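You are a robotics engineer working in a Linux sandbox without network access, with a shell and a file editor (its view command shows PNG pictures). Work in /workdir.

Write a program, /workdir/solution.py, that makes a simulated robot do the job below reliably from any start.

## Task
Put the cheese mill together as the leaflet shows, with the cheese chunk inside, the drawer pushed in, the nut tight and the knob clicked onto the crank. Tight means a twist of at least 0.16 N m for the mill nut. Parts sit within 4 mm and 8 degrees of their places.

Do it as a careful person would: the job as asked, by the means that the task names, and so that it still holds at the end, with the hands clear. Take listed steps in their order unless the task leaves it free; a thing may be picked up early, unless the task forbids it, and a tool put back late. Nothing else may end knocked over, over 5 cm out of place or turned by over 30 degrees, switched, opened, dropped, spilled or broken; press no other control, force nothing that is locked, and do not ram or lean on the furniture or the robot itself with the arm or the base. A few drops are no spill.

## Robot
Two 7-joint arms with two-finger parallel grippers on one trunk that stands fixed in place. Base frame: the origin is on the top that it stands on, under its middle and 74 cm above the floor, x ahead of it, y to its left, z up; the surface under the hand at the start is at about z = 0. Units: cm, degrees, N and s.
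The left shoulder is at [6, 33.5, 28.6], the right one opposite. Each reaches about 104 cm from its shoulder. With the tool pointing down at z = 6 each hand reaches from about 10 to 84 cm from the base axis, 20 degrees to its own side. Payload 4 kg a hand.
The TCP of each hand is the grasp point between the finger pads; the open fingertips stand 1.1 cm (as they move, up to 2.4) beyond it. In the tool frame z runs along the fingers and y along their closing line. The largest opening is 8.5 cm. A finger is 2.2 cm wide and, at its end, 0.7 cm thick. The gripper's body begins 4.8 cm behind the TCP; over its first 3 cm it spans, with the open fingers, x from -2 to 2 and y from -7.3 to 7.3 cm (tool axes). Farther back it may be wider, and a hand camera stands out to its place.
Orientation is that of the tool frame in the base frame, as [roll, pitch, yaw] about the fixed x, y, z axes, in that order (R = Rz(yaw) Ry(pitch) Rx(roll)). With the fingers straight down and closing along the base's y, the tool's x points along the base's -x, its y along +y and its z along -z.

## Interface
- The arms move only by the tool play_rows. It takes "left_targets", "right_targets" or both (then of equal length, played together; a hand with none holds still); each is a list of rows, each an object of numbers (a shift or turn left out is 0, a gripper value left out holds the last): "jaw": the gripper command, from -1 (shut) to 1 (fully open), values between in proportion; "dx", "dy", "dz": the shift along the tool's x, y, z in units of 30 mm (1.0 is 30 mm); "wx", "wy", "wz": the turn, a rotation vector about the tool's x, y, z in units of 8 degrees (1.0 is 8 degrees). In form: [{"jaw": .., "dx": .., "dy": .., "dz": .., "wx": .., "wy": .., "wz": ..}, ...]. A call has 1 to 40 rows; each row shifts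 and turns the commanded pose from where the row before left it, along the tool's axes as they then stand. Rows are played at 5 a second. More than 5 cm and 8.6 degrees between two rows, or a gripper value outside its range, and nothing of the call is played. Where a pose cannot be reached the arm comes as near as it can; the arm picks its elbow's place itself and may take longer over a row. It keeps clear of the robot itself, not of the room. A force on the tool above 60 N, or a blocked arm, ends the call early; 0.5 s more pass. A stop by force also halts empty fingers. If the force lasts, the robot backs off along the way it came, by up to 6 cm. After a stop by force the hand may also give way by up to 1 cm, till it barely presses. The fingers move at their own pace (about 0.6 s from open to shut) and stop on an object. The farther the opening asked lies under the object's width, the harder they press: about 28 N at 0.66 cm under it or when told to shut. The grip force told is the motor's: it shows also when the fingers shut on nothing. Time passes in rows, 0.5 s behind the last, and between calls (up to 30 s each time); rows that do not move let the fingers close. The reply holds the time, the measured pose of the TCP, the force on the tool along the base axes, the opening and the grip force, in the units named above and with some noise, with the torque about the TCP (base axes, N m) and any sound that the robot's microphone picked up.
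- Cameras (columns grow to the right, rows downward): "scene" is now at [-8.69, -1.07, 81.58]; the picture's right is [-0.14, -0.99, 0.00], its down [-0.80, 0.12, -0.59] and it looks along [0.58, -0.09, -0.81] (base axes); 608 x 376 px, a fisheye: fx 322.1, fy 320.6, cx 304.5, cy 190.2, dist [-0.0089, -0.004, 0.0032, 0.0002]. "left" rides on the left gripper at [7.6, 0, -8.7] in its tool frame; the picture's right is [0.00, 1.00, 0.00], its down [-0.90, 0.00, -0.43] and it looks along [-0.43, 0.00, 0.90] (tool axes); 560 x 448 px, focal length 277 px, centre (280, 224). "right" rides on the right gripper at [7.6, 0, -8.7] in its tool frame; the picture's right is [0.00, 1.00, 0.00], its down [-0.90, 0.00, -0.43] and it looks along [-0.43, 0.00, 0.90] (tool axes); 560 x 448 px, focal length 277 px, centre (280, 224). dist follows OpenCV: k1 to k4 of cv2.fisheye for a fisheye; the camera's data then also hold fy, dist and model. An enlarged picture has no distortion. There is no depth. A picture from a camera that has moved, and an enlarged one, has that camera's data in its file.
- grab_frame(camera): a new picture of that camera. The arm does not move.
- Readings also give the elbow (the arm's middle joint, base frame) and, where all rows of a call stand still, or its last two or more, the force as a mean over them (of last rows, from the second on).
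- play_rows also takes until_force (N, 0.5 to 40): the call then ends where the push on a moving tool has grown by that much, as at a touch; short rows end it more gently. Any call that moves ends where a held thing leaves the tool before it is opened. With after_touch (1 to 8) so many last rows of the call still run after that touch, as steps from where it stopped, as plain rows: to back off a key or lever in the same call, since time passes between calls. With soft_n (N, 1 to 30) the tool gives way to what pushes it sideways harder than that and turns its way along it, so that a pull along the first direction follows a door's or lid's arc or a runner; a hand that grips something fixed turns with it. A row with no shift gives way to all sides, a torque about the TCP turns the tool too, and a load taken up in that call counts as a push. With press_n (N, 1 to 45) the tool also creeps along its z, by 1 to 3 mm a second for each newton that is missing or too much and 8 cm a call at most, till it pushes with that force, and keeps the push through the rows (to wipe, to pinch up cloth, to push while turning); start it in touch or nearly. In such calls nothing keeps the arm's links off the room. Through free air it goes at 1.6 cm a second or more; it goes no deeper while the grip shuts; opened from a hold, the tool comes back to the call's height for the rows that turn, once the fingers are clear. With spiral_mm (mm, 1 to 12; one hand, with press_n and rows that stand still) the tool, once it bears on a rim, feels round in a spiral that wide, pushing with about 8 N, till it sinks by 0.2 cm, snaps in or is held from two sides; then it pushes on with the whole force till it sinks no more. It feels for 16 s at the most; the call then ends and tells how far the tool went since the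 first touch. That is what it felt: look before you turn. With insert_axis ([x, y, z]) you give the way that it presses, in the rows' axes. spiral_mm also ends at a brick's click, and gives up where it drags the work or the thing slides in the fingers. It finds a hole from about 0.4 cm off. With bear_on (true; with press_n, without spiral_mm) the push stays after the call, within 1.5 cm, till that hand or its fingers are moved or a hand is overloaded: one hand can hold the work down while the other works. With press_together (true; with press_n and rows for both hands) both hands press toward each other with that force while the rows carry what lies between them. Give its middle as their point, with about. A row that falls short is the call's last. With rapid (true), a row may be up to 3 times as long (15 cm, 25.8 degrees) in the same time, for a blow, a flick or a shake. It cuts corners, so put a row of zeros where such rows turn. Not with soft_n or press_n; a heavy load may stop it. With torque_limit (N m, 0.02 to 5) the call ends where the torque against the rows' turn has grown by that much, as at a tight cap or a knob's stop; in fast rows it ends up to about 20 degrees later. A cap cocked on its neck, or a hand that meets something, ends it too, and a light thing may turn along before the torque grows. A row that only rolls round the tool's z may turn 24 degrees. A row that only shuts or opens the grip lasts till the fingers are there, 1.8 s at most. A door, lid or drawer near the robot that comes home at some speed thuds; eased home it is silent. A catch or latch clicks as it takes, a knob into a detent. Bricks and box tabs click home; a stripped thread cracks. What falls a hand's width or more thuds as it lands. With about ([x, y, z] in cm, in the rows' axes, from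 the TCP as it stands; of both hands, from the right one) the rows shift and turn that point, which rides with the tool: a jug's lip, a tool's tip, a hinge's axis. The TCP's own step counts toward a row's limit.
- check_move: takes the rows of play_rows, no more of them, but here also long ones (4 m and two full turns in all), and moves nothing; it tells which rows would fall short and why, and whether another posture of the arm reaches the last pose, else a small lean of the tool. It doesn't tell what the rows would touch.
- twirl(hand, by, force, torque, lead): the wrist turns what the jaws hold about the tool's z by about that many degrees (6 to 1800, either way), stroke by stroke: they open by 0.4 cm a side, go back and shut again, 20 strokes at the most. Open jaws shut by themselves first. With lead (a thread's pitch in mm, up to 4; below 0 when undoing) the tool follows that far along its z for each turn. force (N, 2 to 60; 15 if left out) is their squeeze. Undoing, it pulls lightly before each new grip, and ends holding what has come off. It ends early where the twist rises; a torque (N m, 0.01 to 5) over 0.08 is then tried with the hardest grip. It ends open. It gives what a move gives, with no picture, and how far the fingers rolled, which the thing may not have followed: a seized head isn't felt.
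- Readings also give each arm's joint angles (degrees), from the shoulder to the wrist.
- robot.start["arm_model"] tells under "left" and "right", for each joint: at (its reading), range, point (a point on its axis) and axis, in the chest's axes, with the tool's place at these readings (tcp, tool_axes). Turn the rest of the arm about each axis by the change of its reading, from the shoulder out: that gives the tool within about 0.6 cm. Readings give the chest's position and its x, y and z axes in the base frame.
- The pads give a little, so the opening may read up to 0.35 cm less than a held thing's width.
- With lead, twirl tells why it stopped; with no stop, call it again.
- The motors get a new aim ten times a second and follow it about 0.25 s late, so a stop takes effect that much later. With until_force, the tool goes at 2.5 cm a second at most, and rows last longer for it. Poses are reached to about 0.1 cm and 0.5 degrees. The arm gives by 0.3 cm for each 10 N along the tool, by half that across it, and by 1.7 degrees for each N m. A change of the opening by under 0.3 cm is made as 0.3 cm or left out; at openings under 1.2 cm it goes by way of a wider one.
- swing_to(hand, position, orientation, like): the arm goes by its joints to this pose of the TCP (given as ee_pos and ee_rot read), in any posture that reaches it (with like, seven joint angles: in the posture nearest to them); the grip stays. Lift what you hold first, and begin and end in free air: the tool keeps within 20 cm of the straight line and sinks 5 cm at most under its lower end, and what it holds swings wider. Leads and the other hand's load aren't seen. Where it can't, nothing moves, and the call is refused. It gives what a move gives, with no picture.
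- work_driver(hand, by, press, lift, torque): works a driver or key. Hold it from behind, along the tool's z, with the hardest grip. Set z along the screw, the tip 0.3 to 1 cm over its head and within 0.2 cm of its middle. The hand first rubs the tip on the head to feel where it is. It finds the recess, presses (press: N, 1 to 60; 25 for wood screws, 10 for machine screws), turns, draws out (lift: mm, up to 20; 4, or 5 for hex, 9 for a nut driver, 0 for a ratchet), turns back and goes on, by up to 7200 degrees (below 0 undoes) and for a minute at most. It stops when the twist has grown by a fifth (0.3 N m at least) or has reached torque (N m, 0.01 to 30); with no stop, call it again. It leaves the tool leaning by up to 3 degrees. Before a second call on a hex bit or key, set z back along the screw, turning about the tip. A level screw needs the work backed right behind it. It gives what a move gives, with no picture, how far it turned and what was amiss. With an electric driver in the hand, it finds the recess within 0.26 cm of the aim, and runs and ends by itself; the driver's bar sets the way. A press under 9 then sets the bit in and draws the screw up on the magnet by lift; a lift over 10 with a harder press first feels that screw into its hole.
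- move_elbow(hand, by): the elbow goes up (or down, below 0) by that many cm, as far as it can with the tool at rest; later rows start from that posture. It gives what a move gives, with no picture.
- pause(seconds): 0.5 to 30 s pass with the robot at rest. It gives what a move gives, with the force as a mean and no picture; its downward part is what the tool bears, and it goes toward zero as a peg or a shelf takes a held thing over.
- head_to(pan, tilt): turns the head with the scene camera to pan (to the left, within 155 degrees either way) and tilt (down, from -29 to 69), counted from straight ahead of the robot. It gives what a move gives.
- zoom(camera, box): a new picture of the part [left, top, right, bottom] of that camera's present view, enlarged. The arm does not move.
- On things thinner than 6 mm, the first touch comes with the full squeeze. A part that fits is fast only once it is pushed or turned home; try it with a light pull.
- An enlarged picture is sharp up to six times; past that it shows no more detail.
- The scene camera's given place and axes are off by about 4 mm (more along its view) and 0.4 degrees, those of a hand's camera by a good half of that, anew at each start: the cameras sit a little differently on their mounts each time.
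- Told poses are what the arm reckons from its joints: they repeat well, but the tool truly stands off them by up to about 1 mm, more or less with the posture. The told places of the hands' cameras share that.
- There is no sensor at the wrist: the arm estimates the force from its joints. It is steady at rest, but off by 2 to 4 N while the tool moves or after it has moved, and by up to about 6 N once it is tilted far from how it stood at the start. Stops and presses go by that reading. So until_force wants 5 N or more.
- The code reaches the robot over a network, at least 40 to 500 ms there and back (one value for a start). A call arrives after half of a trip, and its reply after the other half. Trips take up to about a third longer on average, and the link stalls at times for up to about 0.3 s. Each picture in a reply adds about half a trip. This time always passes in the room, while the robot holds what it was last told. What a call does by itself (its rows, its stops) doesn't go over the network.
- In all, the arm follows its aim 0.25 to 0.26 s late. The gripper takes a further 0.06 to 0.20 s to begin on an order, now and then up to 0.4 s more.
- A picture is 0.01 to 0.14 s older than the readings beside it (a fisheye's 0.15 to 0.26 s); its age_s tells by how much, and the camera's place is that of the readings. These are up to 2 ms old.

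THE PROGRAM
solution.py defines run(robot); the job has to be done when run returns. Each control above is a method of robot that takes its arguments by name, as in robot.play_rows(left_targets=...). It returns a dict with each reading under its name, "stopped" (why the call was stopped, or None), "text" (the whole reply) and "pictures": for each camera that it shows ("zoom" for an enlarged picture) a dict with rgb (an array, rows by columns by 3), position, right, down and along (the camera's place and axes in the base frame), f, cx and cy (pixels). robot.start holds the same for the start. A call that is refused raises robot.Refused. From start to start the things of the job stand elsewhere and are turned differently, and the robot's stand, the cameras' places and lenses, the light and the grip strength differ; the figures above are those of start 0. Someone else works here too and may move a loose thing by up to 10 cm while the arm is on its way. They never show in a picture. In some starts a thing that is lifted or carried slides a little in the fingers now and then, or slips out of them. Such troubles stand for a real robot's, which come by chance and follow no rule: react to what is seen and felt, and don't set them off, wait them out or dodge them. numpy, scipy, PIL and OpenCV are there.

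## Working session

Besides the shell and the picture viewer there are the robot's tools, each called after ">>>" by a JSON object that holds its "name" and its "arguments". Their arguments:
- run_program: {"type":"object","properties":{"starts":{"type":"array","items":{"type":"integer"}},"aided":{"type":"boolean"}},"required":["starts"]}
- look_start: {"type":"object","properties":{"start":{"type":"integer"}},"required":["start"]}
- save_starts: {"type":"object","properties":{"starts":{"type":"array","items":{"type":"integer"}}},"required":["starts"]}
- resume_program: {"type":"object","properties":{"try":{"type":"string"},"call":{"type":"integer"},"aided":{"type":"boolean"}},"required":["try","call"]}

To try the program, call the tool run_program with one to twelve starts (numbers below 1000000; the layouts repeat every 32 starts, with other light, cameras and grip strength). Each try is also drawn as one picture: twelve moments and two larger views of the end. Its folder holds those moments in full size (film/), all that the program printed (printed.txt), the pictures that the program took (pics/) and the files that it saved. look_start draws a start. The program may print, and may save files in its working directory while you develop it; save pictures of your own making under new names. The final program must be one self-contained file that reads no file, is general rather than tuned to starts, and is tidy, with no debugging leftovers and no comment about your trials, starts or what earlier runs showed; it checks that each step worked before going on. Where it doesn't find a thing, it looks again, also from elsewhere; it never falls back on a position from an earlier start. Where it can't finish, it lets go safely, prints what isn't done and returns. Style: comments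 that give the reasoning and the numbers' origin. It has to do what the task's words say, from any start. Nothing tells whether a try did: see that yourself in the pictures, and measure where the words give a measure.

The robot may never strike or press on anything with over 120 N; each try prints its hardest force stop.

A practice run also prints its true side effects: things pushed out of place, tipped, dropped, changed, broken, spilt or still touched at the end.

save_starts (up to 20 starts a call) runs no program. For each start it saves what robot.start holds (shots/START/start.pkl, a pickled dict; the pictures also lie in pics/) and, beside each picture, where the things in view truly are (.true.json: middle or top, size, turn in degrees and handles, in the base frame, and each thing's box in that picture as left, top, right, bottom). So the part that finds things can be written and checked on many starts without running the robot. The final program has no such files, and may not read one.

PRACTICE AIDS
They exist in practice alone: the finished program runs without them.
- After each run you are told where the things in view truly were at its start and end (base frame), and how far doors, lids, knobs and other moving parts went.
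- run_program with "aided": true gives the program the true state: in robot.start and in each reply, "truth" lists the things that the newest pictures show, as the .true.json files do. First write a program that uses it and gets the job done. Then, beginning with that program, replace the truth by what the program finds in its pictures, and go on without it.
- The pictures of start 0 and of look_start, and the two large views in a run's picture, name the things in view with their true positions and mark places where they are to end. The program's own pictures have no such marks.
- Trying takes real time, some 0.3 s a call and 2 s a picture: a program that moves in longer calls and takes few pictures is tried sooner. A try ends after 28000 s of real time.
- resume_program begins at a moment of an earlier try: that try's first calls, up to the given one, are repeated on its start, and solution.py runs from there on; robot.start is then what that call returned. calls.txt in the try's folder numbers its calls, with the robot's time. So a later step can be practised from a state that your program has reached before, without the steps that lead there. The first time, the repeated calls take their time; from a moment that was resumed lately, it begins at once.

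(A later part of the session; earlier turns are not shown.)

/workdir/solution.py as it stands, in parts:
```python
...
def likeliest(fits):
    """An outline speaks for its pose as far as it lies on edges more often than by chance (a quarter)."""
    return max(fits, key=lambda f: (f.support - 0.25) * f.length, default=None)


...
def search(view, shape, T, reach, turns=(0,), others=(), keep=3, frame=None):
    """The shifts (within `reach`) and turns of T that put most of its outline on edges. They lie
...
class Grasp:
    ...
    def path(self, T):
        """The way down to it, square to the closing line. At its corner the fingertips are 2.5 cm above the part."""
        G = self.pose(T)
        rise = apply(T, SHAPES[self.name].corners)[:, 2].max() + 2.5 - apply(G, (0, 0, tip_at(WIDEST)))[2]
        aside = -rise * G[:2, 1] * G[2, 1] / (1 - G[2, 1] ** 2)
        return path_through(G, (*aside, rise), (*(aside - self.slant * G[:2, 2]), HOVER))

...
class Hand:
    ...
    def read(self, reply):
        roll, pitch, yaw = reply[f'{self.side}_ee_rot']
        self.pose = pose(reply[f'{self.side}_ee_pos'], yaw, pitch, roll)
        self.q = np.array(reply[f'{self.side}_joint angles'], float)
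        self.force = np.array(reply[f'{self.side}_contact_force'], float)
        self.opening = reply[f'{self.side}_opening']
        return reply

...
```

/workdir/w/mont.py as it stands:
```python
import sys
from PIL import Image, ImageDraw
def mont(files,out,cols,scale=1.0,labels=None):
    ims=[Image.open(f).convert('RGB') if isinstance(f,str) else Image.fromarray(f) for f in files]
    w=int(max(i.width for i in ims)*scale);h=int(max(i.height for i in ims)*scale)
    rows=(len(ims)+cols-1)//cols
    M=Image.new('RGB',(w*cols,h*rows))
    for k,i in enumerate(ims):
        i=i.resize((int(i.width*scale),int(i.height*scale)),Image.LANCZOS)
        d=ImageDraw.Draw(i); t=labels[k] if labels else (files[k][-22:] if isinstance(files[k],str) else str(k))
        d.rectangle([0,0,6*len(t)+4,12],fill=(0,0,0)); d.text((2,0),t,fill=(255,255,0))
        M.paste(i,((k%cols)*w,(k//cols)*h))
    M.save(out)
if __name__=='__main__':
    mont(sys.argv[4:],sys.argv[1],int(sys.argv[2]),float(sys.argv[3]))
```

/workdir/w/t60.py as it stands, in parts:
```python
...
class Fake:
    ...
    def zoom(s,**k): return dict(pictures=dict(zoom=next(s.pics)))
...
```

```bash
cd /workdir && grep -n -A28 'def see_crank' solution.py; grep -n -A40 'def see_at_mill' solution.py; grep -n -A22 'def let_go' solution.py; grep -n -A16 'def touch_down' solution.py;  grep -n -A14 'def is_home' solution.py; grep -n -B1 -A8 "^GATES" solution.py; grep -n -A40 '^GRIPS' solution.py
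```

```text
1722:    def see_crank(self):
1723-        """Under the nut the crank can only turn: the angle from its place in the leaflet, or None."""
1724-        shape, seat, others = SHAPES['crank'], self.scene.seat('crank'), self.scene.things(but=('crank', 'head'))
1725-        for view in self.sights(seat[:3, 3], PIN_AT + 2):
1726-            starts = search(view, shape, seat, 0.3, range(-180, 180, 3), others, frame=seat)
1727-            fit = likeliest(refine([view], shape, U, looseness(U, level=0.15, height=0.1, tip=1), 0.3, others)
1728-                            for U in starts)
1729-            if fit.support > SURE + 0.1 and fit.seen > 0.6:
1730-                return bearing((inv(seat) @ fit.pose)[:, 0])
1731-        return None
1732-
1733-
1734-# ------------------------------------------------------------------------------ moving parts
1735-
1736-# The room that the drawer and the fingers need in front of the slot, in the mill's frame.
1737-LANE = Shape(block(4, 17, -6, 6, 0, 8))
1738-DRAG = 7        # how far a part is drawn out of a spot where no grasp reaches it: half the hand's span
1739-
1740-
1741-def fit_held(view, name, T, pads):
1742-    """Fit a held part that was last known at T. Between flat pads it can slide along them and
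1743-    swing about the closing line, and the cheese can turn on its pointed ends; the fit allows
1744-    for that only where the picture asks for it."""
1745-    shape = SHAPES[name]
1746-
1747-    def slides(starts, swing=6):
1748-        return [refine([view], shape, U, looseness(U, 0.5, 0.1, 1.5, swing, pads[:3, :3]), 0.25) for U in starts]
1749-
1750-    def merit(fit):
1701:    def see_at_mill(self, name, hand=None):
1702-        """Look for a part in and round its seat, from more sides as long as there is doubt; gives
1703-        its pose or None. One picture does not tell a part's height, so it is only enough
1704-        when it is taken by the hand that has just felt the part into its seat."""
1705-        shape, seat, views, fit = SHAPES[name], self.scene.seat(name), [], None
1706-        others = self.scene.things(but=(name, 'head'))
1707-        # An empty seat has edges much like those of its part, so sight alone has to be surer.
1708-        sure = SURE if hand else SURE + 0.2
1709-        for view in self.sights(middle_of(name, seat), shape.radius + (1.2 if hand else 3), hand):
1710-            views.append(view)
1711-            starts = homes(name, seat)
1712-            if len(views) > 1:
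1713-                turns = range(0, PERIOD.get(name, 1), 10)
1714-                for rise in (0, 0.8, 1.6):
1715-                    starts += search(view, shape, raised(seat, rise), 2, turns, others)
1716-            fits = [refine(views, shape, U, looseness(U, level=0.3, height=0.3, tip=3), 0.3, others) for U in starts]
1717-            fit = likeliest(fits)
1718-            if fit.support > sure and (is_home(name, fit.pose, seat) if hand else len(views) > 1):
1719-                break
1720-        return fit.pose if fit and fit.support > sure else None
1721-
1722-    def see_crank(self):
1723-        """Under the nut the crank can only turn: the angle from its place in the leaflet, or None."""
1724-        shape, seat, others = SHAPES['crank'], self.scene.seat('crank'), self.scene.things(but=('crank', 'head'))
1725-        for view in self.sights(seat[:3, 3], PIN_AT + 2):
1726-            starts = search(view, shape, seat, 0.3, range(-180, 180, 3), others, frame=seat)
1727-            fit = likeliest(refine([view], shape, U, looseness(U, level=0.15, height=0.1, tip=1), 0.3, others)
1728-                            for U in starts)
1729-            if fit.support > SURE + 0.1 and fit.seen > 0.6:
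1730-                return bearing((inv(seat) @ fit.pose)[:, 0])
1731-        return None
1732-
1733-
1734-# ------------------------------------------------------------------------------ moving parts
1735-
1736-# The room that the drawer and the fingers need in front of the slot, in the mill's frame.
1737-LANE = Shape(block(4, 17, -6, 6, 0, 8))
1738-DRAG = 7        # how far a part is drawn out of a spot where no grasp reaches it: half the hand's span
1739-
1740-
1741-def fit_held(view, name, T, pads):
1912:    def let_go(self, hand, T):
1913-        name, hand.holds = hand.holds, None
1914-        hand.jaw(hand.grip.opening)
1915-        self.scene.poses[name] = T
1916-
1917-    def touch_down(self, hand, E, step=0.2):
1918-        """Lower the hand to E. The last 3 mm are not guarded, because after a stop by force the
1919-        hand gives way by as much, and the part would then fall when let go."""
1920-        if not hand.line(raised(E, 0.2), step, until_force=TOUCH)['stopped']:
1921-            hand.line(raised(E, -0.1), 0.1)
1922-
1923-    def set_down(self, hand, goals):
1924-        goal = self.carry(hand, goals, to_seat=False)
1925-        self.see_load(hand)
1926-        hand.go(raised(goal @ inv(hand.in_hand), 1.5))
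1927-        self.see_load(hand)
1928-        E = goal @ inv(hand.in_hand)
1929-        self.touch_down(hand, E)
1930-        self.let_go(hand, settled(hand.holds, goal))
1931-        hand.go(E @ pose((0, 0, -3)), 0.6)
1932-        hand.go(raised(E, HOVER))
1933-
1934-    def plan_drag(self, name):
1917:    def touch_down(self, hand, E, step=0.2):
1918-        """Lower the hand to E. The last 3 mm are not guarded, because after a stop by force the
1919-        hand gives way by as much, and the part would then fall when let go."""
1920-        if not hand.line(raised(E, 0.2), step, until_force=TOUCH)['stopped']:
1921-            hand.line(raised(E, -0.1), 0.1)
1922-
1923-    def set_down(self, hand, goals):
1924-        goal = self.carry(hand, goals, to_seat=False)
1925-        self.see_load(hand)
1926-        hand.go(raised(goal @ inv(hand.in_hand), 1.5))
1927-        self.see_load(hand)
1928-        E = goal @ inv(hand.in_hand)
1929-        self.touch_down(hand, E)
1930-        self.let_go(hand, settled(hand.holds, goal))
1931-        hand.go(E @ pose((0, 0, -3)), 0.6)
1932-        hand.go(raised(E, HOVER))
1933-
1424:def is_home(name, T, seat):
1425-    """Whether a part that is seen at T is in its seat: the task's 4 mm and 8 degrees, and the error
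1426-    of a fit. No seat lines the cheese up, so there the error counts against it."""
1427-    gaps = [gap_between(spun_like(name, T, home), home) for home in homes(name, seat)]
1428-    return any(length < 0.5 and angle < (7 if name == 'cheese' else 10) for length, angle in gaps)
1429-
1430-
1431-def is_apart(point, parts):
1432-    """Whether a point is too far from all these (name, pose) to be one of them."""
1433-    return all(np.linalg.norm((point - middle_of(name, T))[:2]) > 2.5 for name, T in parts)
1434-
1435-
1436-def claim(candidates, taken):
1437-    """Give each name its best candidate, the surest first, so that no spot is given twice."""
1438-    chosen = {}
1986-# the spindle's top, the disc's hub, the cheese and the ring, the hexagon's top, the pin's top.
1987:GATES = {'disc': [SPINDLE_TOP], 'cheese': [7.4], 'barrel': [9.35, 6.8], 'plate': [SPINDLE_TOP],
1988-         'lid': [15.95], 'crank': [15.95], 'nut': [SPINDLE_TOP], 'knob': [14.95 + PIN_TOP]}
1989-# A part that rests on something beside its seat is at least 6 mm too high (the lid on the barrel's rim).
1990-NEAR_SEAT = 0.45
1991-IN_SLOT = 0.9       # the drawer only has to get past the slot's bevel, as it is pushed from there
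1992-THREAD = 0.8        # the nut slides down to this height above its seat before the thread takes
1993-PITCH = 1.25        # mm; the thread is M8
1994-TIGHT = 0.3         # N m; 0.16 is asked for, and the wrist's reading is off by up to 0.1
1995-
912:GRIPS = {
913-    'drawer': [Grip((0.2, 0, 1.7), 5.8, across(90), 0, (-35, 35, 60)), Grip((2.9, 0, 2.3), 5.8, across(90), 0),
914-               Grip((-3.78, 0, 2.7), 0.3, across(0), 0.6, leans=UPRIGHT),
915-               *(Grip((0.3, y, 2.7), 0.3, across(90), 0.6, leans=UPRIGHT) for y in (-2.75, 2.75)),
916-               *(Grip((0, y, z), 7.9, across(0), 0, leans=FALLEN) for z in (2.6, 0.8) for y in (-2.2, 2.2))],
917-    'disc': [Grip((0, 0, 1.3), 1.6, ANY, 0.15, (35, 45, 60), UPRIGHT),
918-             Grip((0, 0, 0.1), 7.4, ANY, 0, leans=OVERTURNED)],
919-    # Toppled between the mill's ring and spindle, the cheese leaves the fingers little room.
920-    'cheese': [Grip((0, 0, 2.4), 4.1, across(90), 1.1, (-20, 35, 60)), Grip((0, 0, 2.4), 1.84, across(0), 0),
921-               *(Grip((0, 0, z), 4.1, across(90), 0, leans=FALLEN, play=0.5) for z in (2.6, 3.1))],
922-    'barrel': [Grip((0, 0, 5.2), 7.4, ANY, 3, (20, 35, 60)), Grip((0, 0, 6.4), 7.4, ANY, 0),
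923-               *(Grip((0, 0, z), 7.4, ANY, 0, leans=FALLEN) for z in (3.5, 0.6)),
924-               Grip((-2.7, 0, 3.5), 7, ENDS, 0, leans=FALLEN)],
925-    # Lying, the plate rolls as the fingers shut, until two flats of its hexagon face them.
926-    'plate': [Grip((0, 0, 5.5), 1.5, across(0, 60, 120), 4, (0, 35, 60), UPRIGHT),
927-              *(Grip((0, 0, z), width, ANY, 0, leans=FALLEN) for z, width in ((3.5, 1.6), (5, 1.6), (0.4, 6.3)))],
928-    'lid': [Grip((0, 0, 2.2), 4.78, ANY, 1.25, (0, 35, 45), UPRIGHT),
929-            Grip((0, 0, 0.9), 7.52, ANY, 0, leans=FALLEN)],
930-    # The crank's hub holds firmly only in line with the flats of its hexagon.
931-    'crank': [Grip((0, 0, 0.8), 2.85, across(60, 120), 0, (0, 0, 20), UPRIGHT),
932-              *(Grip((x, 0, 0.3), 1.3, across(90), -0.1) for x in (3, 5.4)),
933-              *(Grip((0, y, 0.5), 1.03, ENDS, 0) for y in (-1, 1))],
934-    'nut': [Grip((0, 0, 1.2), 2.66, ANY, 0, (0, 0, 0)), Grip((0, 0, 1.6), 2.66, ANY, 0, leans=FALLEN)],
935-    'knob': [Grip((0, 0, 2.2), 2.5, ANY, 0, (0, 0, 0)), Grip((0, 0, 1.55), 3.1, ENDS, 0)],
936-}
937-DRAWER_KNOB = Grip((6, 0, 1.72), 1.74, across(90), 0)      # so far out that tilted pads clear the drawer's face
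938-TILTS = (0, 10, 20, 35, 45, 60, -10, -20, -35, -45)
939-BITE = 0.9          # the gripped point lies this far behind the fingertips
940-LEVEL, STEEP = 0.15, 0.7    # sines of a closing line's slope: 9 degrees, and the 45 that the hand may roll
941-HOVER = 14          # swings begin and end this far above a part on the table
942-DRAWER_SLIDE = 2.6  # from a centimetre before the slot to where the fingers must let go ...
943-DRAWER_PUSH = 6.45  # ... which leaves this much to be pushed
944-# The cost of a degree of each joint with a part in the hand: joints 5 and 6 tip it.
945-CARRYING = np.array([1, 1, 1, 1, 3, 3, 1]) / 600
946-CEILING, OVERHANG = 90, np.repeat([4, 17], [5, 10])     # for the hand's and the arm's middle line
947-# What to keep from each thing: about twice the error of its place. The leaflet and the wall
948-# are at first only known from the head's camera.
949-MARGINS = {'mill': 0.15, 'leaflet': 3, 'wall': 2.5, 'post': 0.7, 'head': 3, 'left foot': 2, 'right foot': 2}
950-LEAST_MARGINS = {'wall': 1.5, 'left foot': 1.2, 'right foot': 1.2}      # a little over that error
951-
952-
```

```bash
cd /workdir && for d in runs/0{23,24,25,31,32,37,39,40,41,45,47,50}_*; do [ -f $d/log.txt ] || continue; echo -n "$(basename $d) "; grep -E 'check (crank|lid)|see_crank crank|crank sup' $d/log.txt | grep -E 'check|see_crank' | awk '{k=$2" "$3; last[k]=$0} END{for(k in last) print last[k]}' | sort -k3,3r | sed -E 's/ +fit[0-9]+ //; s/seen [0-9.]+ //; s/moved.*//' | tr '\n' '|'; echo; done | cut -c1-250
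```

```text
023_start0 check lid sup 1.00 [32.96 0.03 12.48] [0.1 0.0 -178.2] |check crank sup 0.64 [32.97 -0.04 15.06] [0.9 3.8 -88.3] |check lid 1.0 0.99 [-0.04  0.04  0.13] 0.2|check crank 0.64 0.97 [-0.04 -0.04  0.11] 4.2|
023_start15 check lid sup 0.94 [28.05 -4.90 12.47] [-0.2 0.1 -179.3] |check crank sup 0.52 [27.94 -5.12 14.94] [1.0 -0.3 -87.9] |check lid 0.94 0.98 [0.   0.1  0.11] 0.2|check crank 0.52 0.91 [-0.11 -0.12 -0.02] 2.4|
023_start7 check lid sup 0.98 [32.94 0.24 12.59] [-0.1 -0.1 -179.6] |check crank sup 0.52 [33.03 -0.38 15.00] [0.3 1.5 -91.0] |check lid 0.98 0.96 [-0.03  0.13  0.23] 0.0|check crank 0.52 0.62 [ 0.05 -0.49  0.04] 1.7|
023_start9 check lid sup 1.00 [59.98 -2.93 12.44] [0.0 -0.1 92.0] |check crank sup 0.92 [59.78 -2.76 14.87] [1.3 1.7 -180.0] |check lid 1.0 1.0 [ 0.02 -0.01  0.08] 0.0|check crank 0.92 0.47 [-0.19  0.16 -0.09] 2.3|
024_start1 check lid sup 0.97 [33.00 4.95 12.54] [0.0 0.2 178.0] |check crank sup 0.84 [33.06 5.01 15.18] [2.0 3.6 -89.4] |
024_start10 check lid sup 1.00 [60.03 -3.00 12.50] [0.2 0.2 91.1] |check crank sup 0.83 [59.85 -3.00 15.08] [2.4 7.6 -179.3] |
024_start13 check lid sup 0.93 [33.03 -9.95 12.54] [-0.2 0.3 -177.2] |check crank sup 0.86 [33.06 -10.01 15.08] [1.6 6.1 -89.3] |
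024_start17 
024_start3 check lid sup 0.62 [33.24 -10.21 12.55] [0.3 1.2 176.4] |check crank sup 0.10 [31.85 -14.70 16.49] [-1.1 0.7 19.2] |
024_start4 check lid sup 0.99 [32.97 -9.84 12.53] [0.1 -0.0 179.9] |check crank sup 0.79 [32.90 -10.03 15.05] [-1.2 5.8 -90.6] |
024_start5 check lid sup 1.00 [27.94 -15.06 12.49] [-0.1 0.1 -179.3] |check crank sup 0.85 [28.04 -14.95 14.98] [1.9 4.3 -90.3] |
024_start8 check lid sup 0.97 [59.97 -3.08 12.53] [0.2 0.2 90.0] |check crank sup 0.92 [60.08 -3.04 15.24] [1.5 5.9 179.2] |
025_start11 check lid sup 0.96 [60.01 -2.91 12.46] [0.1 0.0 89.5] |check crank sup 0.36 [59.92 -3.07 15.63] [1.2 15.0 -179.5] |
025_start14 
025_start18 
025_start2 
031_start12 check lid sup 0.97 [32.96 -4.90 12.47] [0.1 0.0 178.7] |check crank sup 0.80 [32.98 -4.92 15.50] [-2.7 17.4 -90.4] |
031_start13 check lid sup 0.97 [32.95 -9.88 12.54] [-0.3 0.2 178.7] |check crank sup 0.28 [32.95 -10.21 15.56] [-0.1 13.1 -88.8] |
031_start16 
031_start19 check lid sup 0.93 [50.05 -3.12 12.46] [0.0 0.1 90.1] |check crank sup 0.34 [49.92 -2.99 15.61] [0.2 12.6 179.0] |
031_start3 check lid sup 0.97 [33.12 -10.16 12.49] [-0.2 0.0 -179.8] |check crank sup 0.25 [33.08 -10.52 16.40] [-0.8 -0.4 -61.2] |
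031_start6 check lid sup 1.00 [33.00 0.13 12.49] [-0.1 0.0 -179.9] |check crank sup 0.42 [32.98 0.10 15.38] [-0.1 13.8 -90.6] |
032_start16 check lid sup 1.00 [60.10 -3.04 12.48] [-0.2 0.2 90.7] |check crank sup 0.80 [60.12 -2.99 15.90] [3.2 19.1 -179.3] |
032_start35 check lid sup 0.92 [33.12 -10.01 12.50] [-0.2 -0.1 178.2] |check crank sup 0.30 [33.01 -10.10 15.80] [1.8 20.5 -87.9] |
032_start42 check lid sup 0.99 [59.97 -3.02 12.48] [0.1 -0.0 90.4] |check crank sup 0.78 [59.94 -3.01 15.64] [2.4 18.2 -179.0] |
032_start43 check lid sup 0.97 [60.02 -2.97 12.51] [0.2 0.1 91.5] |check crank sup 0.31 [59.93 -3.04 15.91] [0.8 19.9 -179.2] |
032_start47 check lid sup 0.96 [28.05 -4.98 12.48] [-0.3 -0.0 179.7] |check crank sup 0.79 [28.08 -5.01 15.54] [0.6 15.4 -89.8] |
032_start49 check lid sup 1.00 [33.09 -0.09 12.49] [-0.1 0.3 177.6] |check crank sup 0.26 [32.86 -0.08 15.86] [-0.3 18.8 -90.2] |
037_start37 check lid sup 0.99 [28.06 -15.02 12.44] [-0.0 0.1 -179.7] |check crank sup 0.42 [27.93 -15.11 15.65] [-3.1 19.0 -91.5] |
037_start39 check lid sup 0.99 [32.87 0.01 12.48] [0.2 0.0 -179.2] |check crank sup 0.29 [33.05 -0.09 15.87] [1.2 20.4 -89.0] |
037_start40 check lid sup 0.92 [60.05 -2.94 12.49] [-0.2 0.1 88.1] |check crank sup 0.33 [59.88 -2.82 15.85] [-1.2 19.2 179.2] |
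037_start42 check lid sup 0.99 [60.02 -2.94 12.46] [0.0 -0.1 91.1] |check crank sup 0.78 [59.97 -2.97 15.72] [2.4 20.0 -178.6] |
037_start46 check lid sup 0.97 [28.00 -0.16 12.51] [0.1 0.0 -179.2] |check crank sup 0.29 [28.02 -0.14 15.81] [-1.0 19.9 -92.7] |
037_start50 check lid sup 0.97 [59.98 -2.98 12.52] [0.1 -0.1 91.7] |check crank sup 0.42 [59.87 -3.12 16.07] [1.5 19.4 179.3] |
039_start64 check lid sup 1.00 [32.95 0.18 12.46] [-0.1 -0.1 -178.5] |check crank sup 0.88 [32.92 0.03 15.60] [-0.4 18.7 -90.0] |
039_start65 check lid sup 1.00 [32.90 5.12 12.47] [0.0 -0.1 177.3] |check crank sup 0.74 [33.03 4.91 15.82] [-0.8 21.2 -88.6] |
039_start66 check lid sup 0.95 [32.94 0.10 12.49] [-0.0 0.1 177.9] |check crank sup 0.74 [32.82 0.03 15.53] [-2.9 15.3 -90.5] |
039_start68 check lid sup 1.00 [32.93 -9.87 12.50] [-0.1 0.1 -179.5] |check crank sup 0.70 [33.03 -10.04 15.58] [-3.5 16.3 -89.0] |
039_start73 check lid sup 1.00 [60.12 -3.05 12.48] [0.0 0.0 92.3] |check crank sup 0.27 [59.94 -3.08 15.89] [-1.4 19.5 177.5] |
039_start75 check lid sup 1.00 [60.15 -2.90 12.54] [0.0 0.0 91.1] |check crank sup 0.28 [59.97 -3.09 15.89] [1.0 20.5 -179.0] |
040_start67 check lid sup 0.95 [33.07 -10.02 12.51] [-0.3 -0.1 177.3] |check crank sup 0.76 [33.07 -10.03 15.54] [-1.0 17.8 -89.6] |
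040_start69 check lid sup 0.99 [27.97 -15.08 12.49] [-0.1 0.1 179.6] |check crank sup 0.41 [27.89 -15.15 15.73] [-3.3 19.7 -91.9] |
040_start70 check lid sup 0.92 [33.00 0.01 12.51] [0.3 0.0 -180.0] |check crank sup 0.40 [33.11 -0.10 15.92] [0.2 19.5 -89.5] |
040_start71 check lid sup 0.99 [32.95 0.08 12.48] [0.2 -0.0 -179.4] |check crank sup 0.32 [33.13 -0.01 15.89] [1.6 20.1 -89.8] |
040_start72 check lid sup 0.93 [59.95 -3.00 12.50] [0.0 0.1 87.4] |check crank sup 0.33 [59.85 -2.94 15.84] [-1.0 20.1 178.7] |
040_start73 check lid sup 1.00 [60.12 -2.98 12.46] [-0.0 -0.0 92.0] |check crank sup 0.34 [59.86 -2.94 15.93] [-0.4 18.8 -179.2] |
041_start74 check lid sup 0.95 [60.12 -2.89 12.48] [0.0 0.0 90.7] |check crank sup 0.69 [59.93 -3.16 15.68] [2.4 17.3 179.2] |
041_start76 check lid sup 0.94 [33.02 -5.01 12.48] [0.2 0.2 178.0] |check crank sup 0.83 [32.97 -5.07 15.65] [1.9 18.5 -90.0] |
041_start77 check lid sup 0.94 [32.97 -9.97 12.52] [-0.0 0.1 178.4] |check crank sup 0.27 [32.97 -10.14 15.87] [0.2 19.8 -88.4] |
041_start78 check lid sup 0.97 [28.08 -0.00 12.48] [-0.0 0.1 -178.3] |check crank sup 0.38 [27.90 -0.19 15.87] [-0.7 19.5 -89.3] |
041_start79 
041_start80 check lid sup 0.98 [60.03 -3.06 12.53] [0.0 -0.1 92.6] |check crank sup 0.41 [60.04 -3.12 15.83] [2.8 20.5 -178.8] |
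045_start101 check lid sup 0.98 [27.97 -15.21 12.53] [-0.1 0.1 -179.8] |check crank sup 0.37 [27.93 -15.09 15.72] [-2.1 19.8 -91.0] |
045_start143 check lid sup 1.00 [27.87 -5.00 12.48] [-0.0 0.0 -178.9] |check crank sup 0.64 [28.05 -5.05 15.58] [-3.6 16.0 -92.0] |
045_start79 check lid sup 1.00 [28.03 -5.00 12.52] [0.1 0.2 -178.1] |check crank sup 0.78 [28.13 -5.01 15.52] [0.0 18.0 -90.0] |
045_start81 check lid sup 1.00 [32.99 0.05 12.42] [-0.1 0.3 177.6] |check crank sup 0.50 [33.07 -0.04 15.59] [-0.3 17.4 -92.2] |
045_start82 check lid sup 0.98 [60.06 -2.99 12.53] [0.0 -0.1 91.1] |check crank sup 0.34 [59.92 -3.12 15.87] [0.6 21.1 -178.3] |
045_start83 check lid sup 0.91 [50.04 -3.07 12.51] [-0.1 0.2 89.8] |check crank sup 0.24 [49.86 -2.98 15.85] [-1.0 18.7 178.6] |
047_start82 
050_start117 check lid sup 0.96 [23.11 0.04 12.48] [-0.0 0.2 -178.7] |check crank sup 0.29 [22.93 -0.14 15.91] [-2.3 19.5 -90.9] |
050_start21 check lid sup 0.97 [23.05 0.15 12.51] [0.1 0.2 -179.9] |check crank sup 0.34 [23.03 -0.06 15.80] [0.7 19.3 -91.0] |
050_start53 check lid sup 0.97 [22.92 0.12 12.47] [0.1 -0.1 177.3] |check crank sup 0.32 [22.94 -0.10 15.88] [-1.6 19.5 -91.4] |
050_start54 check lid sup 0.92 [59.95 -3.18 12.52] [-0.0 0.2 89.4] |check crank sup 0.39 [59.83 -2.92 15.83] [0.0 20.6 178.0] |
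050_start55 check lid sup 0.94 [27.90 -4.96 12.46] [-0.2 -0.2 177.3] |check crank sup 0.74 [28.04 -5.03 15.82] [-2.2 16.4 -89.6] |
050_start85 check lid sup 0.96 [22.94 0.01 12.53] [0.1 0.1 178.5] |check crank sup 0.27 [22.83 -0.13 15.90] [-1.5 18.4 -90.1] |
```

```bash
cd /workdir && cat > w/t80.py <<'E'
import glob,re,os
for d in sorted(glob.glob('runs/0[2-5]*')):
    f=d+'/log.txt'
    if not os.path.exists(f) or d[5:8] not in '023 024 025 031 032 036 037 039 040 041 045 047 050'.split(): continue
    L=open(f).read().split('\n')
    def best(n):
        c=[l for l in L if re.search(r'check %s sup'%n,l)]
        if not c: return None
        b=max(c,key=lambda l:float(l.split('sup ')[1].split()[0]))
        v=re.findall(r'\[([^\]]*)\]',b); return float(b.split('sup ')[1].split()[0]),[float(x) for x in v[0].split()],[float(x) for x in v[1].split()]
    c,l=best('crank'),best('lid')
    if not c: continue
    sc=[x for x in L if re.search(r'see_crank|likeliest.* crank sup',x)]
    # knob seat fits give the crank's yaw after the nut
    k=[re.findall(r'\[([^\]]*)\]',x)[1].split()[2] for x in L if 'see_seat crank' in x]
    nlead=sum(x.startswith('> lead') for x in L)
    tw=[re.search(r'rolled:? (-?\d+)',x) for x in L if ' twirl ' in x]
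    print(d[5:],'lid',l and l[1][:2],'crank',c[0],'sag',c[2][1],'yaw',c[2][2],'after',k[:1],'leads',nlead,'turns',sum(int(t.group(1)) for t in tw if t))
E
python3 w/t80.py | head -70; grep -n -A8 'def homes' solution.py
```

```text
023_start0 lid [32.96, 0.03] crank 0.64 sag 3.8 yaw -88.3 after ['-89.7'] leads 0 turns 2150
023_start15 lid [28.05, -4.9] crank 0.52 sag -0.3 yaw -87.9 after ['-91.2'] leads 0 turns 2136
023_start7 lid [32.94, 0.24] crank 0.52 sag 1.5 yaw -91.0 after ['-89.1'] leads 0 turns 2161
023_start9 lid [59.98, -2.93] crank 0.92 sag 1.7 yaw -180.0 after ['178.2'] leads 0 turns 2162
024_start1 lid [32.99, 4.95] crank 0.91 sag 2.0 yaw -88.9 after ['-88.7'] leads 0 turns 2146
024_start10 lid [60.03, -3.0] crank 0.83 sag 18.1 yaw -179.6 after ['-179.4'] leads 0 turns 2153
024_start13 lid [33.03, -9.95] crank 0.86 sag 6.1 yaw -89.3 after ['-89.5'] leads 0 turns 2156
024_start3 lid [33.22, -10.2] crank 0.19 sag 0.4 yaw -90.3 after [] leads 0 turns 0
024_start4 lid [32.97, -9.84] crank 0.79 sag 4.3 yaw -90.4 after ['-90.7'] leads 0 turns 2142
024_start5 lid [27.93, -15.06] crank 0.99 sag 0.2 yaw -89.4 after ['-89.2'] leads 0 turns 2162
024_start8 lid [59.97, -3.07] crank 0.92 sag 5.9 yaw 179.2 after ['179.4'] leads 0 turns 2163
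025_start11 lid [60.01, -2.91] crank 0.85 sag 1.4 yaw 179.9 after ['-179.9'] leads 0 turns 2153
031_start12 lid [32.96, -4.9] crank 0.8 sag 17.4 yaw -90.4 after ['-89.8'] leads 0 turns 2141
031_start13 lid [32.95, -9.88] crank 0.97 sag 1.1 yaw -88.6 after ['-89.0'] leads 0 turns 2156
031_start19 lid [50.05, -3.12] crank 0.95 sag -0.5 yaw 179.9 after ['179.8'] leads 0 turns 2122
031_start3 lid [33.12, -10.16] crank 0.87 sag 21.3 yaw -90.3 after [] leads 0 turns 0
031_start6 lid [33.0, 0.13] crank 0.9 sag 2.6 yaw -89.1 after ['-90.1'] leads 0 turns 2151
032_start16 lid [60.1, -3.04] crank 0.81 sag 17.4 yaw -179.9 after ['178.4'] leads 0 turns 2163
032_start35 lid [33.12, -10.01] crank 0.85 sag 3.9 yaw -89.1 after ['-89.2'] leads 0 turns 2141
032_start42 lid [59.97, -3.02] crank 0.78 sag 18.2 yaw -179.0 after ['178.8'] leads 0 turns 2150
032_start43 lid [60.02, -2.97] crank 0.92 sag 3.6 yaw 179.9 after ['-179.9'] leads 0 turns 2150
032_start47 lid [28.05, -4.98] crank 0.79 sag 13.6 yaw -89.6 after ['-90.0'] leads 0 turns 2136
032_start49 lid [33.09, -0.09] crank 0.9 sag 8.7 yaw -90.6 after ['-91.0'] leads 0 turns 2152
037_start37 lid [28.06, -15.02] crank 0.88 sag 2.7 yaw -90.2 after ['-90.0'] leads 0 turns 2162
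037_start39 lid [32.87, 0.01] crank 0.84 sag 3.4 yaw -90.5 after ['-90.6'] leads 0 turns 2152
037_start40 lid [60.05, -2.94] crank 0.9 sag 5.2 yaw 179.3 after ['179.6'] leads 0 turns 2163
037_start42 lid [60.02, -2.94] crank 0.78 sag 20.0 yaw -178.6 after ['-179.5'] leads 0 turns 2150
037_start46 lid [28.0, -0.16] crank 0.97 sag -0.9 yaw -90.4 after ['-90.4'] leads 0 turns 2149
037_start50 lid [59.98, -2.98] crank 0.89 sag 10.2 yaw -179.4 after ['178.8'] leads 0 turns 2163
039_start64 lid [32.95, 0.18] crank 0.88 sag 18.7 yaw -90.0 after ['-90.9'] leads 0 turns 2131
039_start65 lid [32.9, 5.12] crank 0.74 sag 21.2 yaw -88.6 after ['-90.6'] leads 0 turns 2146
039_start66 lid [32.94, 0.1] crank 0.9 sag 10.5 yaw -90.2 after ['-89.4'] leads 0 turns 2152
039_start68 lid [32.93, -9.87] crank 0.86 sag 13.4 yaw -88.7 after ['-89.6'] leads 0 turns 2141
039_start73 lid [60.12, -3.05] crank 0.93 sag -0.8 yaw 179.5 after ['179.6'] leads 0 turns 2163
039_start75 lid [60.15, -2.9] crank 0.87 sag 4.0 yaw -180.0 after ['-179.7'] leads 0 turns 2150
040_start67 lid [33.07, -10.02] crank 0.9 sag 15.8 yaw -89.2 after ['-89.6'] leads 0 turns 2141
040_start69 lid [27.97, -15.08] crank 0.91 sag 2.3 yaw -90.5 after ['-90.9'] leads 0 turns 2161
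040_start70 lid [33.0, 0.01] crank 0.93 sag 9.4 yaw -89.1 after ['-88.7'] leads 0 turns 2151
040_start71 lid [32.95, 0.08] crank 0.89 sag 5.5 yaw -90.4 after ['-89.7'] leads 0 turns 2163
040_start72 lid [59.95, -3.0] crank 0.95 sag 1.6 yaw 180.0 after ['178.4'] leads 0 turns 2163
040_start73 lid [60.12, -2.98] crank 0.88 sag 9.3 yaw 179.5 after ['179.4'] leads 0 turns 2162
041_start74 lid [60.12, -2.89] crank 0.81 sag 13.0 yaw -179.8 after ['179.5'] leads 0 turns 2163
041_start76 lid [33.02, -5.01] crank 0.83 sag 18.5 yaw -90.0 after ['-90.4'] leads 0 turns 2141
041_start77 lid [32.97, -9.97] crank 0.88 sag 3.5 yaw -87.4 after ['-91.2'] leads 0 turns 2156
041_start78 lid [28.08, -0.0] crank 0.86 sag 11.5 yaw -89.7 after ['-89.5'] leads 0 turns 2149
041_start80 lid [60.03, -3.06] crank 0.81 sag 5.1 yaw -179.9 after ['-179.9'] leads 0 turns 2163
045_start101 lid [27.97, -15.21] crank 0.93 sag 1.2 yaw -89.9 after ['-90.6'] leads 0 turns 2161
045_start143 lid [27.87, -5.0] crank 0.8 sag 6.8 yaw -90.3 after ['-90.3'] leads 0 turns 2136
045_start79 lid [28.03, -5.0] crank 0.81 sag 16.4 yaw -89.7 after ['-89.8'] leads 0 turns 2136
045_start81 lid [32.99, 0.05] crank 0.87 sag 3.8 yaw -89.5 after ['-90.2'] leads 0 turns 2151
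045_start82 lid [60.06, -2.99] crank 0.88 sag 8.8 yaw -178.0 after ['-177.9'] leads 0 turns 2162
045_start83 lid [50.04, -3.07] crank 0.97 sag -0.3 yaw 179.9 after ['179.4'] leads 0 turns 2122
050_start117 lid [23.11, 0.04] crank 0.91 sag 6.7 yaw -90.5 after ['-90.0'] leads 2 turns 2117
050_start21 lid [23.05, 0.15] crank 0.84 sag 2.7 yaw -89.0 after ['-89.7'] leads 2 turns 2120
050_start53 lid [22.92, 0.12] crank 0.96 sag -0.8 yaw -89.4 after ['-89.4'] leads 2 turns 2121
050_start54 lid [59.95, -3.18] crank 0.87 sag 11.5 yaw 178.0 after ['177.8'] leads 3 turns 2151
050_start55 lid [27.9, -4.96] crank 0.94 sag 11.3 yaw -89.1 after ['-91.3'] leads 3 turns 2166
050_start85 lid [22.94, 0.01] crank 0.9 sag 7.9 yaw -91.8 after ['-91.2'] leads 2 turns 2123
1418:def homes(name, seat):
1419-    """The poses of a part in its seat. Until the nut holds it, the crank may tip over the edge of the lid's boss."""
1420-    sags = (0, 7, 14, 21) if name == 'crank' else (0,)
1421-    return [seat @ pose((2.4, 0, 0), pitch=sag) @ pose((-2.4, 0, 0)) for sag in sags]
1422-
1423-
1424-def is_home(name, T, seat):
1425-    """Whether a part that is seen at T is in its seat: the task's 4 mm and 8 degrees, and the error
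1426-    of a fit. No seat lines the cheese up, so there the error counts against it."""
```

```bash
cd /workdir && for d in runs/0{48,54,57}_*; do n=$(grep twirl $d/calls.txt | tail -1 | cut -d' ' -f1); [ -z "$n" ] && continue; echo "$(basename $d) $(awk -v n=$n '$1>n {printf "%s", ($4=="play_rows"?"p":$4=="swing_to"?"S":$4=="zoom"?"z":$4=="grab_frame"?"G":"?")}' $d/calls.txt)  $(grep twirl $d/calls.txt | cut -d' ' -f2 | tr '\n' ' ')"; done; grep -n -B3 -A25 '> lead' runs/050_start54/log.txt | tail -45 | cut -c1-200
```

```text
048_start20 ppzpSSSGzppzpppppSSzpzppppppSzpSGzppzpppppSpzpzppppppppppppppppzS  596.3 658.4 711.1 
048_start22 ppzpSSSGzppzpppppSSzpzppppppSSzpSGzppzppppppSpzpzppppppppppppppppppppzS  764.0 835.8 884.5 
048_start23 ppzpSSSGzppzpppppSSzpzppppppSzpSSSGzppzpppppSpzpzpppppppppppppppzS  663.9 735.1 774.7 
048_start24 ppzpSGzppzpppppppppppSSzpzppppppSzpSSGzppzpppppSpzpzppppppppppppppzS  621.2 682.5 733.3 
048_start25 ppzpSSGzppzppppppppSSzpzppppppSzpSSSGzppzppppppSSpzpzppppppppppppppppppppzSS  603.3 675.1 723.7 
054_start26 ppzpSSSGzppzpppppSSzpzppppppSzpSSSGzppzpppppSpzpzpppppppppppppppppppppzS  633.6 697.2 750.0 
054_start28 ppzpSSGzppzpppppSSzpzppppppSSzpSGzppzpppppSSpzpzppppppppppppppppppppzSS  1133.8 1205.0 1254.0 
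054_start29 ppzpSSGzppzppppppppSzpzppppppSGpSzpSzpSSSSSGzppzpppppSSzpzppppppSzpSSGzppzppppppSSpzpzpppppppppppppppzS  582.8 644.5 695.3 
054_start30 ppzpSSGzppzpppppSzpzppppppSGpSzpSzpSSGzppzpppppSzpzppppppSzpSppppppppppppSzpSGzppzpppppSpzpzppppppppppppppzS  566.5 639.4 688.1 
054_start31 ppzpSSSGzppzpppppSSzpzppppppSzpSSSGzppzpppppSpzpzppppppppppppppppppzS  536.7 608.5 657.3 
057_start300 ppzpSGzppzppppppSSzpzppppppSzpSppppppppppppSzpSGzppzpppppppSpzpzppppppppppppppppppppzS  631.2 703.9 744.2 
057_start309 ppzpSSSGzppzpppppppppppSzpzppppppSGpSzpSzpSSGzppzpppppSzpzppppppSzpSGzppzpppppSpzpzppppppppppppppppzS  678.5 740.1 805.3 
057_start315 ppzpSSGzppzppppppSSSzpzppppppSzpSSGzppzpppppSpzpzpppppppppppppppppzS  632.8 704.5 743.7 
057_start329 ppzpSSGzppzpppppSSzpzppppppSzpSGzppzppppppSpzpzppppppppppppzS  613.6 685.2 733.8 
057_start338 ppzpSSGzppzppppppppppSSzpzppppppSSzpSGzppzpppppSpzpzpppppppppppppppppppzS  660.3 732.0 780.6 
057_start355 ppzpSGzppzpppppSSzpzppppppSGpSzpSzpSSSSGzppzpppppppSSzpzppppppSzpSSSGzppzppppppSpzpzppppppppppppppppppppzS  620.5 692.7 732.8 
121-#101 t212 l jaw-0.28  [60.00 5.05 4.23] [-179.9 0.1 89.7] F[-1 2 -1] o3.0 
122-#102 t214 l 5r  [60.01 5.04 6.44] [180.0 0.2 89.7] F[-0 3 -1] o3.0 
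123-#103 t216 l 3r  [59.97 5.07 11.37] [-179.9 0.1 89.7] F[-0 1 -1] o3.0 
124-@@ out 1.5 true [1.48 0.05 0.01]
125-#104 t217 l jaw-1.00  [60.05 5.05 11.42] [-179.9 0.1 89.7] F[-0 1 -1] o0.0 
126-#105 t218 l swing_to  [60.05 7.68 18.37] [180.0 0.2 89.7] F[-1 0 -1] o0.0 q[29 45 9 63 -7 73 -110] 
127-#106 t220 l 6r  [60.03 7.64 7.81] [180.0 0.2 89.7] F[-1 0 -0] o0.0 
128-#107 t223 l 9r {'until_force': 14} [60.08 7.63 4.43] [180.0 0.1 89.7] F[0 1 0] o0.0 
129-#108 t229 l 23r {'until_force': 12} [60.13 4.47 4.39] [-179.7 -0.5 90.0] F[-2 3 -2] o0.0 stopped in row 23 (left hand): the force on the tool changed by as much as was asked; the commanded pose no
130-#109 t230 l 2r  [59.94 7.66 4.44] [-179.7 0.1 90.0] F[-3 0 0] o0.0 
131-#110 t232 l 7r  [60.13 7.73 18.34] [179.9 -0.1 90.0] F[-1 1 0] o0.0 
132-#111 t234 l jaw1.00  [60.14 7.71 18.36] [179.9 -0.1 90.0] F[-1 1 0] o8.52 
133-> confirm left drawer
134-> see_at_mill drawer left
135-   fit26 check drawer sup 0.88 seen 0.38 [59.95 -2.54 1.06] [-0.2 -0.8 90.0] moved [-0.08 -0.14 0.05] 0.8deg err[-0.06 -0.05 0.05]
--
442-#353 t796 l jaw1.00  [37.18 -4.44 16.81] [179.7 -60.1 59.9] F[-3 -4 -4] o8.52 
443-#354 t798 l swing_to  [48.35 -12.26 27.93] [155.3 -26.6 89.6] F[-2 -2 -1] o8.52 q[75 55 42 41 3 94 -132] 
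444-#355 t800 l swing_to  [58.01 0.52 30.63] [179.7 0.0 119.9] F[-0 1 -0] o8.52 q[36 46 14 38 -10 97 -148] 
445:> lead crank  left  
446-#357 t803 l jaw-0.39  [58.05 0.46 30.68] [180.0 -0.3 119.9] F[-2 1 -1] o2.61 
447-#358 t810 l swing_to  [54.20 -2.72 31.74] [179.9 -19.9 -2.6] F[-1 1 0] o2.61 q[52 29 16 70 4 66 -38] 
448-#359 t812 l 6r  [54.08 -2.69 19.80] [179.9 -20.0 -2.6] F[-2 1 1] o2.61 
449-#360 t813 l 6r {'until_force': 9} [54.15 -2.72 17.68] [179.9 -19.9 -2.5] F[1 0 1] o2.61 
450-#361 t815 l jaw-1.00  [54.15 -2.72 17.71] [179.9 -19.9 -2.5] F[1 1 1] o1.41 
451-#362 t816 l 1r {'until_force': 14} [54.15 -2.74 17.71] [179.9 -19.9 -2.0] F[1 0 1] o1.41 
452-#363 t816 l 1r {'until_force': 14} [54.16 -2.82 17.74] [179.9 -19.9 -1.5] F[1 2 1] o1.41 
453-#364 t817 l 1r {'until_force': 14} [54.15 -2.84 17.74] [179.9 -19.9 -1.0] F[0 1 1] o1.41 
454-#365 t818 l 1r {'until_force': 14} [54.15 -2.90 17.74] [179.9 -20.0 -0.4] F[2 2 2] o1.41 
455-#366 t819 l 1r {'until_force': 14} [54.09 -2.96 17.76] [179.9 -20.1 0.2] F[2 3 3] o1.41 
456-#367 t820 l jaw-0.39  [54.06 -3.01 17.60] [179.9 -20.0 -0.3] F[0 2 0] o2.61 
457-#368 t822 l 5r  [54.05 -2.98 20.10] [179.9 -20.1 -0.3] F[-1 2 -1] o2.61 
458-#369 t823 l 3r  [54.04 -3.01 25.18] [179.9 -20.1 -0.3] F[-2 0 -2] o2.61 
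459-> see_crank
460-#370 t825 l jaw1.00  [54.03 -3.01 25.14] [179.9 -20.1 -0.3] F[-2 0 -2] o8.49 
461-#371 t828 l swing_to  [58.68 -2.21 31.12] [-179.8 -20.0 -29.9] F[-2 2 0] o8.49 q[36 31 4 67 -0 62 -4] 
462-> take knob left w2.5 tilt 0 slant 0 seat True
463-#373 t830 l jaw-0.11  [58.68 -2.21 31.11] [-179.8 -20.0 -29.9] F[-2 2 0] o3.84 
464-#374 t835 l swing_to  [38.06 -2.92 17.64] [179.9 0.1 30.0] F[0 1 -0] o3.84 q[47 30 -1 91 1 59 -79] 
465-   fit92 watch knob sup 0.98 seen 1.00 [37.98 -2.99 -0.00] [0.0 0.0 60.0] moved [-0.05 -0.10 -0.00] 0.0deg err[-0.12 -0.09 -0.05]
466-   fit93 inspect knob sup 0.96 seen 1.00 [38.02 -2.98 0.02] [-0.0 -0.0 60.0] moved [0.04 0.01 0.02] 0.0deg err[-0.08 -0.08 -0.03]
467-#377 t837 l 1r  [37.95 -2.93 17.46] [179.9 0.1 30.0] F[0 2 -0] o3.84 
468-#378 t839 l 6r  [38.08 -2.98 6.73] [179.9 0.1 30.0] F[-0 0 0] o3.84 
469-   fit94 inspect knob sup 0.96 seen 1.00 [38.07 -2.93 0.03] [-0.0 -0.0 60.0] moved [0.05 0.06 0.02] 0.0deg err[-0.03 -0.03 -0.02]
470-#380 t840 l 1r  [38.10 -2.98 6.09] [179.9 0.1 30.0] F[-1 1 -0] o3.84 
```

```bash
cd /workdir && P=runs/057_start300/pics; ls runs/057_start300/film; ls runs/054_start30/pics | grep png | tail -32 | tr '\n' ' '; python3 w/mont.py /tmp/m.png 3 0.8 $P/293_zoom.png $P/301_zoom.png $P/304_left.png $P/318_zoom.png $P/320_zoom.png $P/336_zoom.png
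```

```text
00_0s.png
01_47s.png
02_84s.png
03_110s.png
04_143s.png
05_180s.png
06_255s.png
07_317s.png
08_396s.png
09_493s.png
10_785s.png
11_895s.png
267_zoom.png 270_zoom.png 279_zoom.png 281_zoom.png 289_zoom.png 292_left.png 293_zoom.png 296_zoom.png 305_zoom.png 307_zoom.png 320_zoom.png 324_right.png 325_zoom.png 328_zoom.png 336_zoom.png 338_zoom.png 346_right.png 349_zoom.png 352_zoom.png 357_left.png 358_zoom.png 361_zoom.png 368_zoom.png 370_zoom.png 379_zoom.png 395_zoom.png 398_left.png 399_zoom.png 402_zoom.png 411_zoom.png 413_zoom.png 428_zoom.png 
```

View /tmp/m.png

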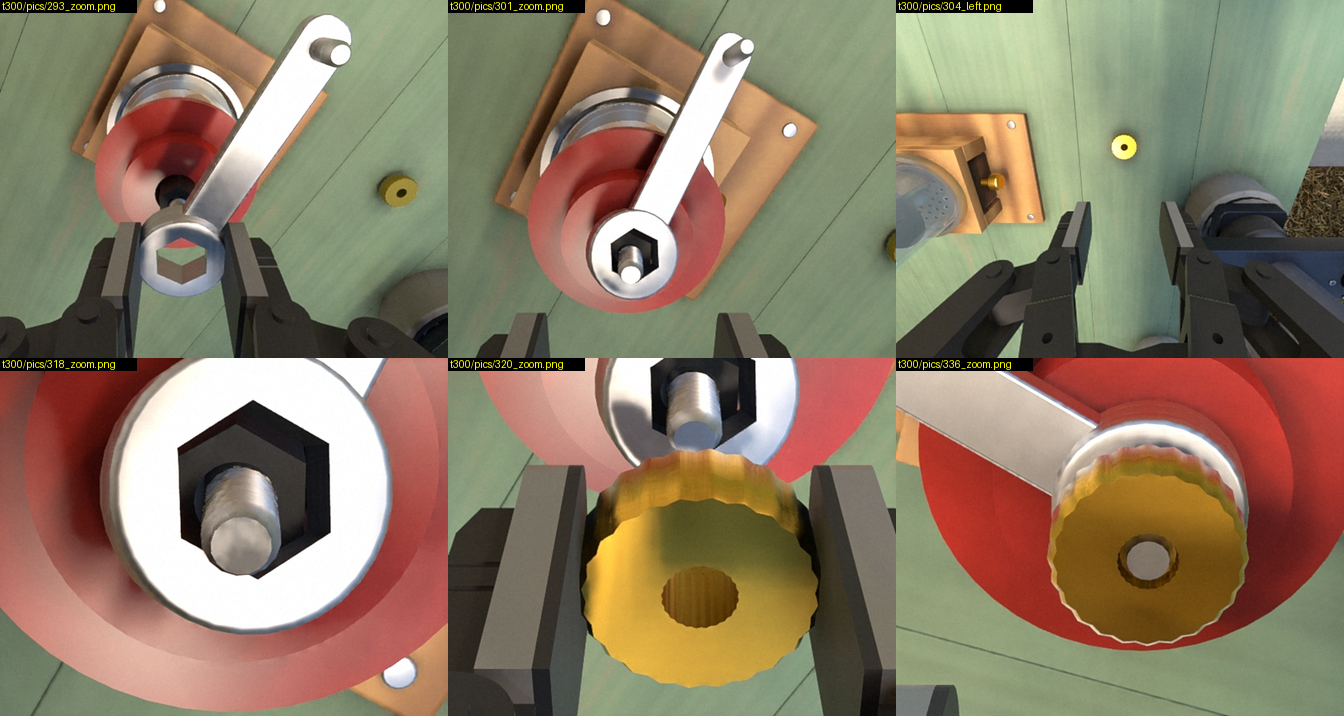

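```bash
cd /workdir; cat > solution.py <<'E'
def show(robot, tag, r=None):
    p = robot.zoom(camera='left', box=[130, 130, 430, 370])
    t = {x['name']: x for x in p['truth']} if isinstance(p['truth'], list) else p['truth']
    s = ''
    for n, x in t.items():
        if any(k in n for k in ('crank', 'nut', 'plate', 'cheese')) and 'knob' not in n:
            s += f" {n.split()[-1]} {x.get('middle')} {x.get('turn', x.get('turned'))}"
    print(tag, r and (r['left_ee_pos'], r['left_ee_rot'], r['left_contact_force'], r['left_opening'], r.get('fingers rolled')), s)
def run(robot):
    print(robot.start['text'][:500])
    p = robot.grab_frame(camera='left'); print(str(p['truth'])[:500])
    show(robot, 'before')
    for k in range(8):
        r = robot.twirl(hand='left', by=45, force=15, torque=0.3, lead=1.25)
        show(robot, k, r)
E
```

```text
(no output)
```

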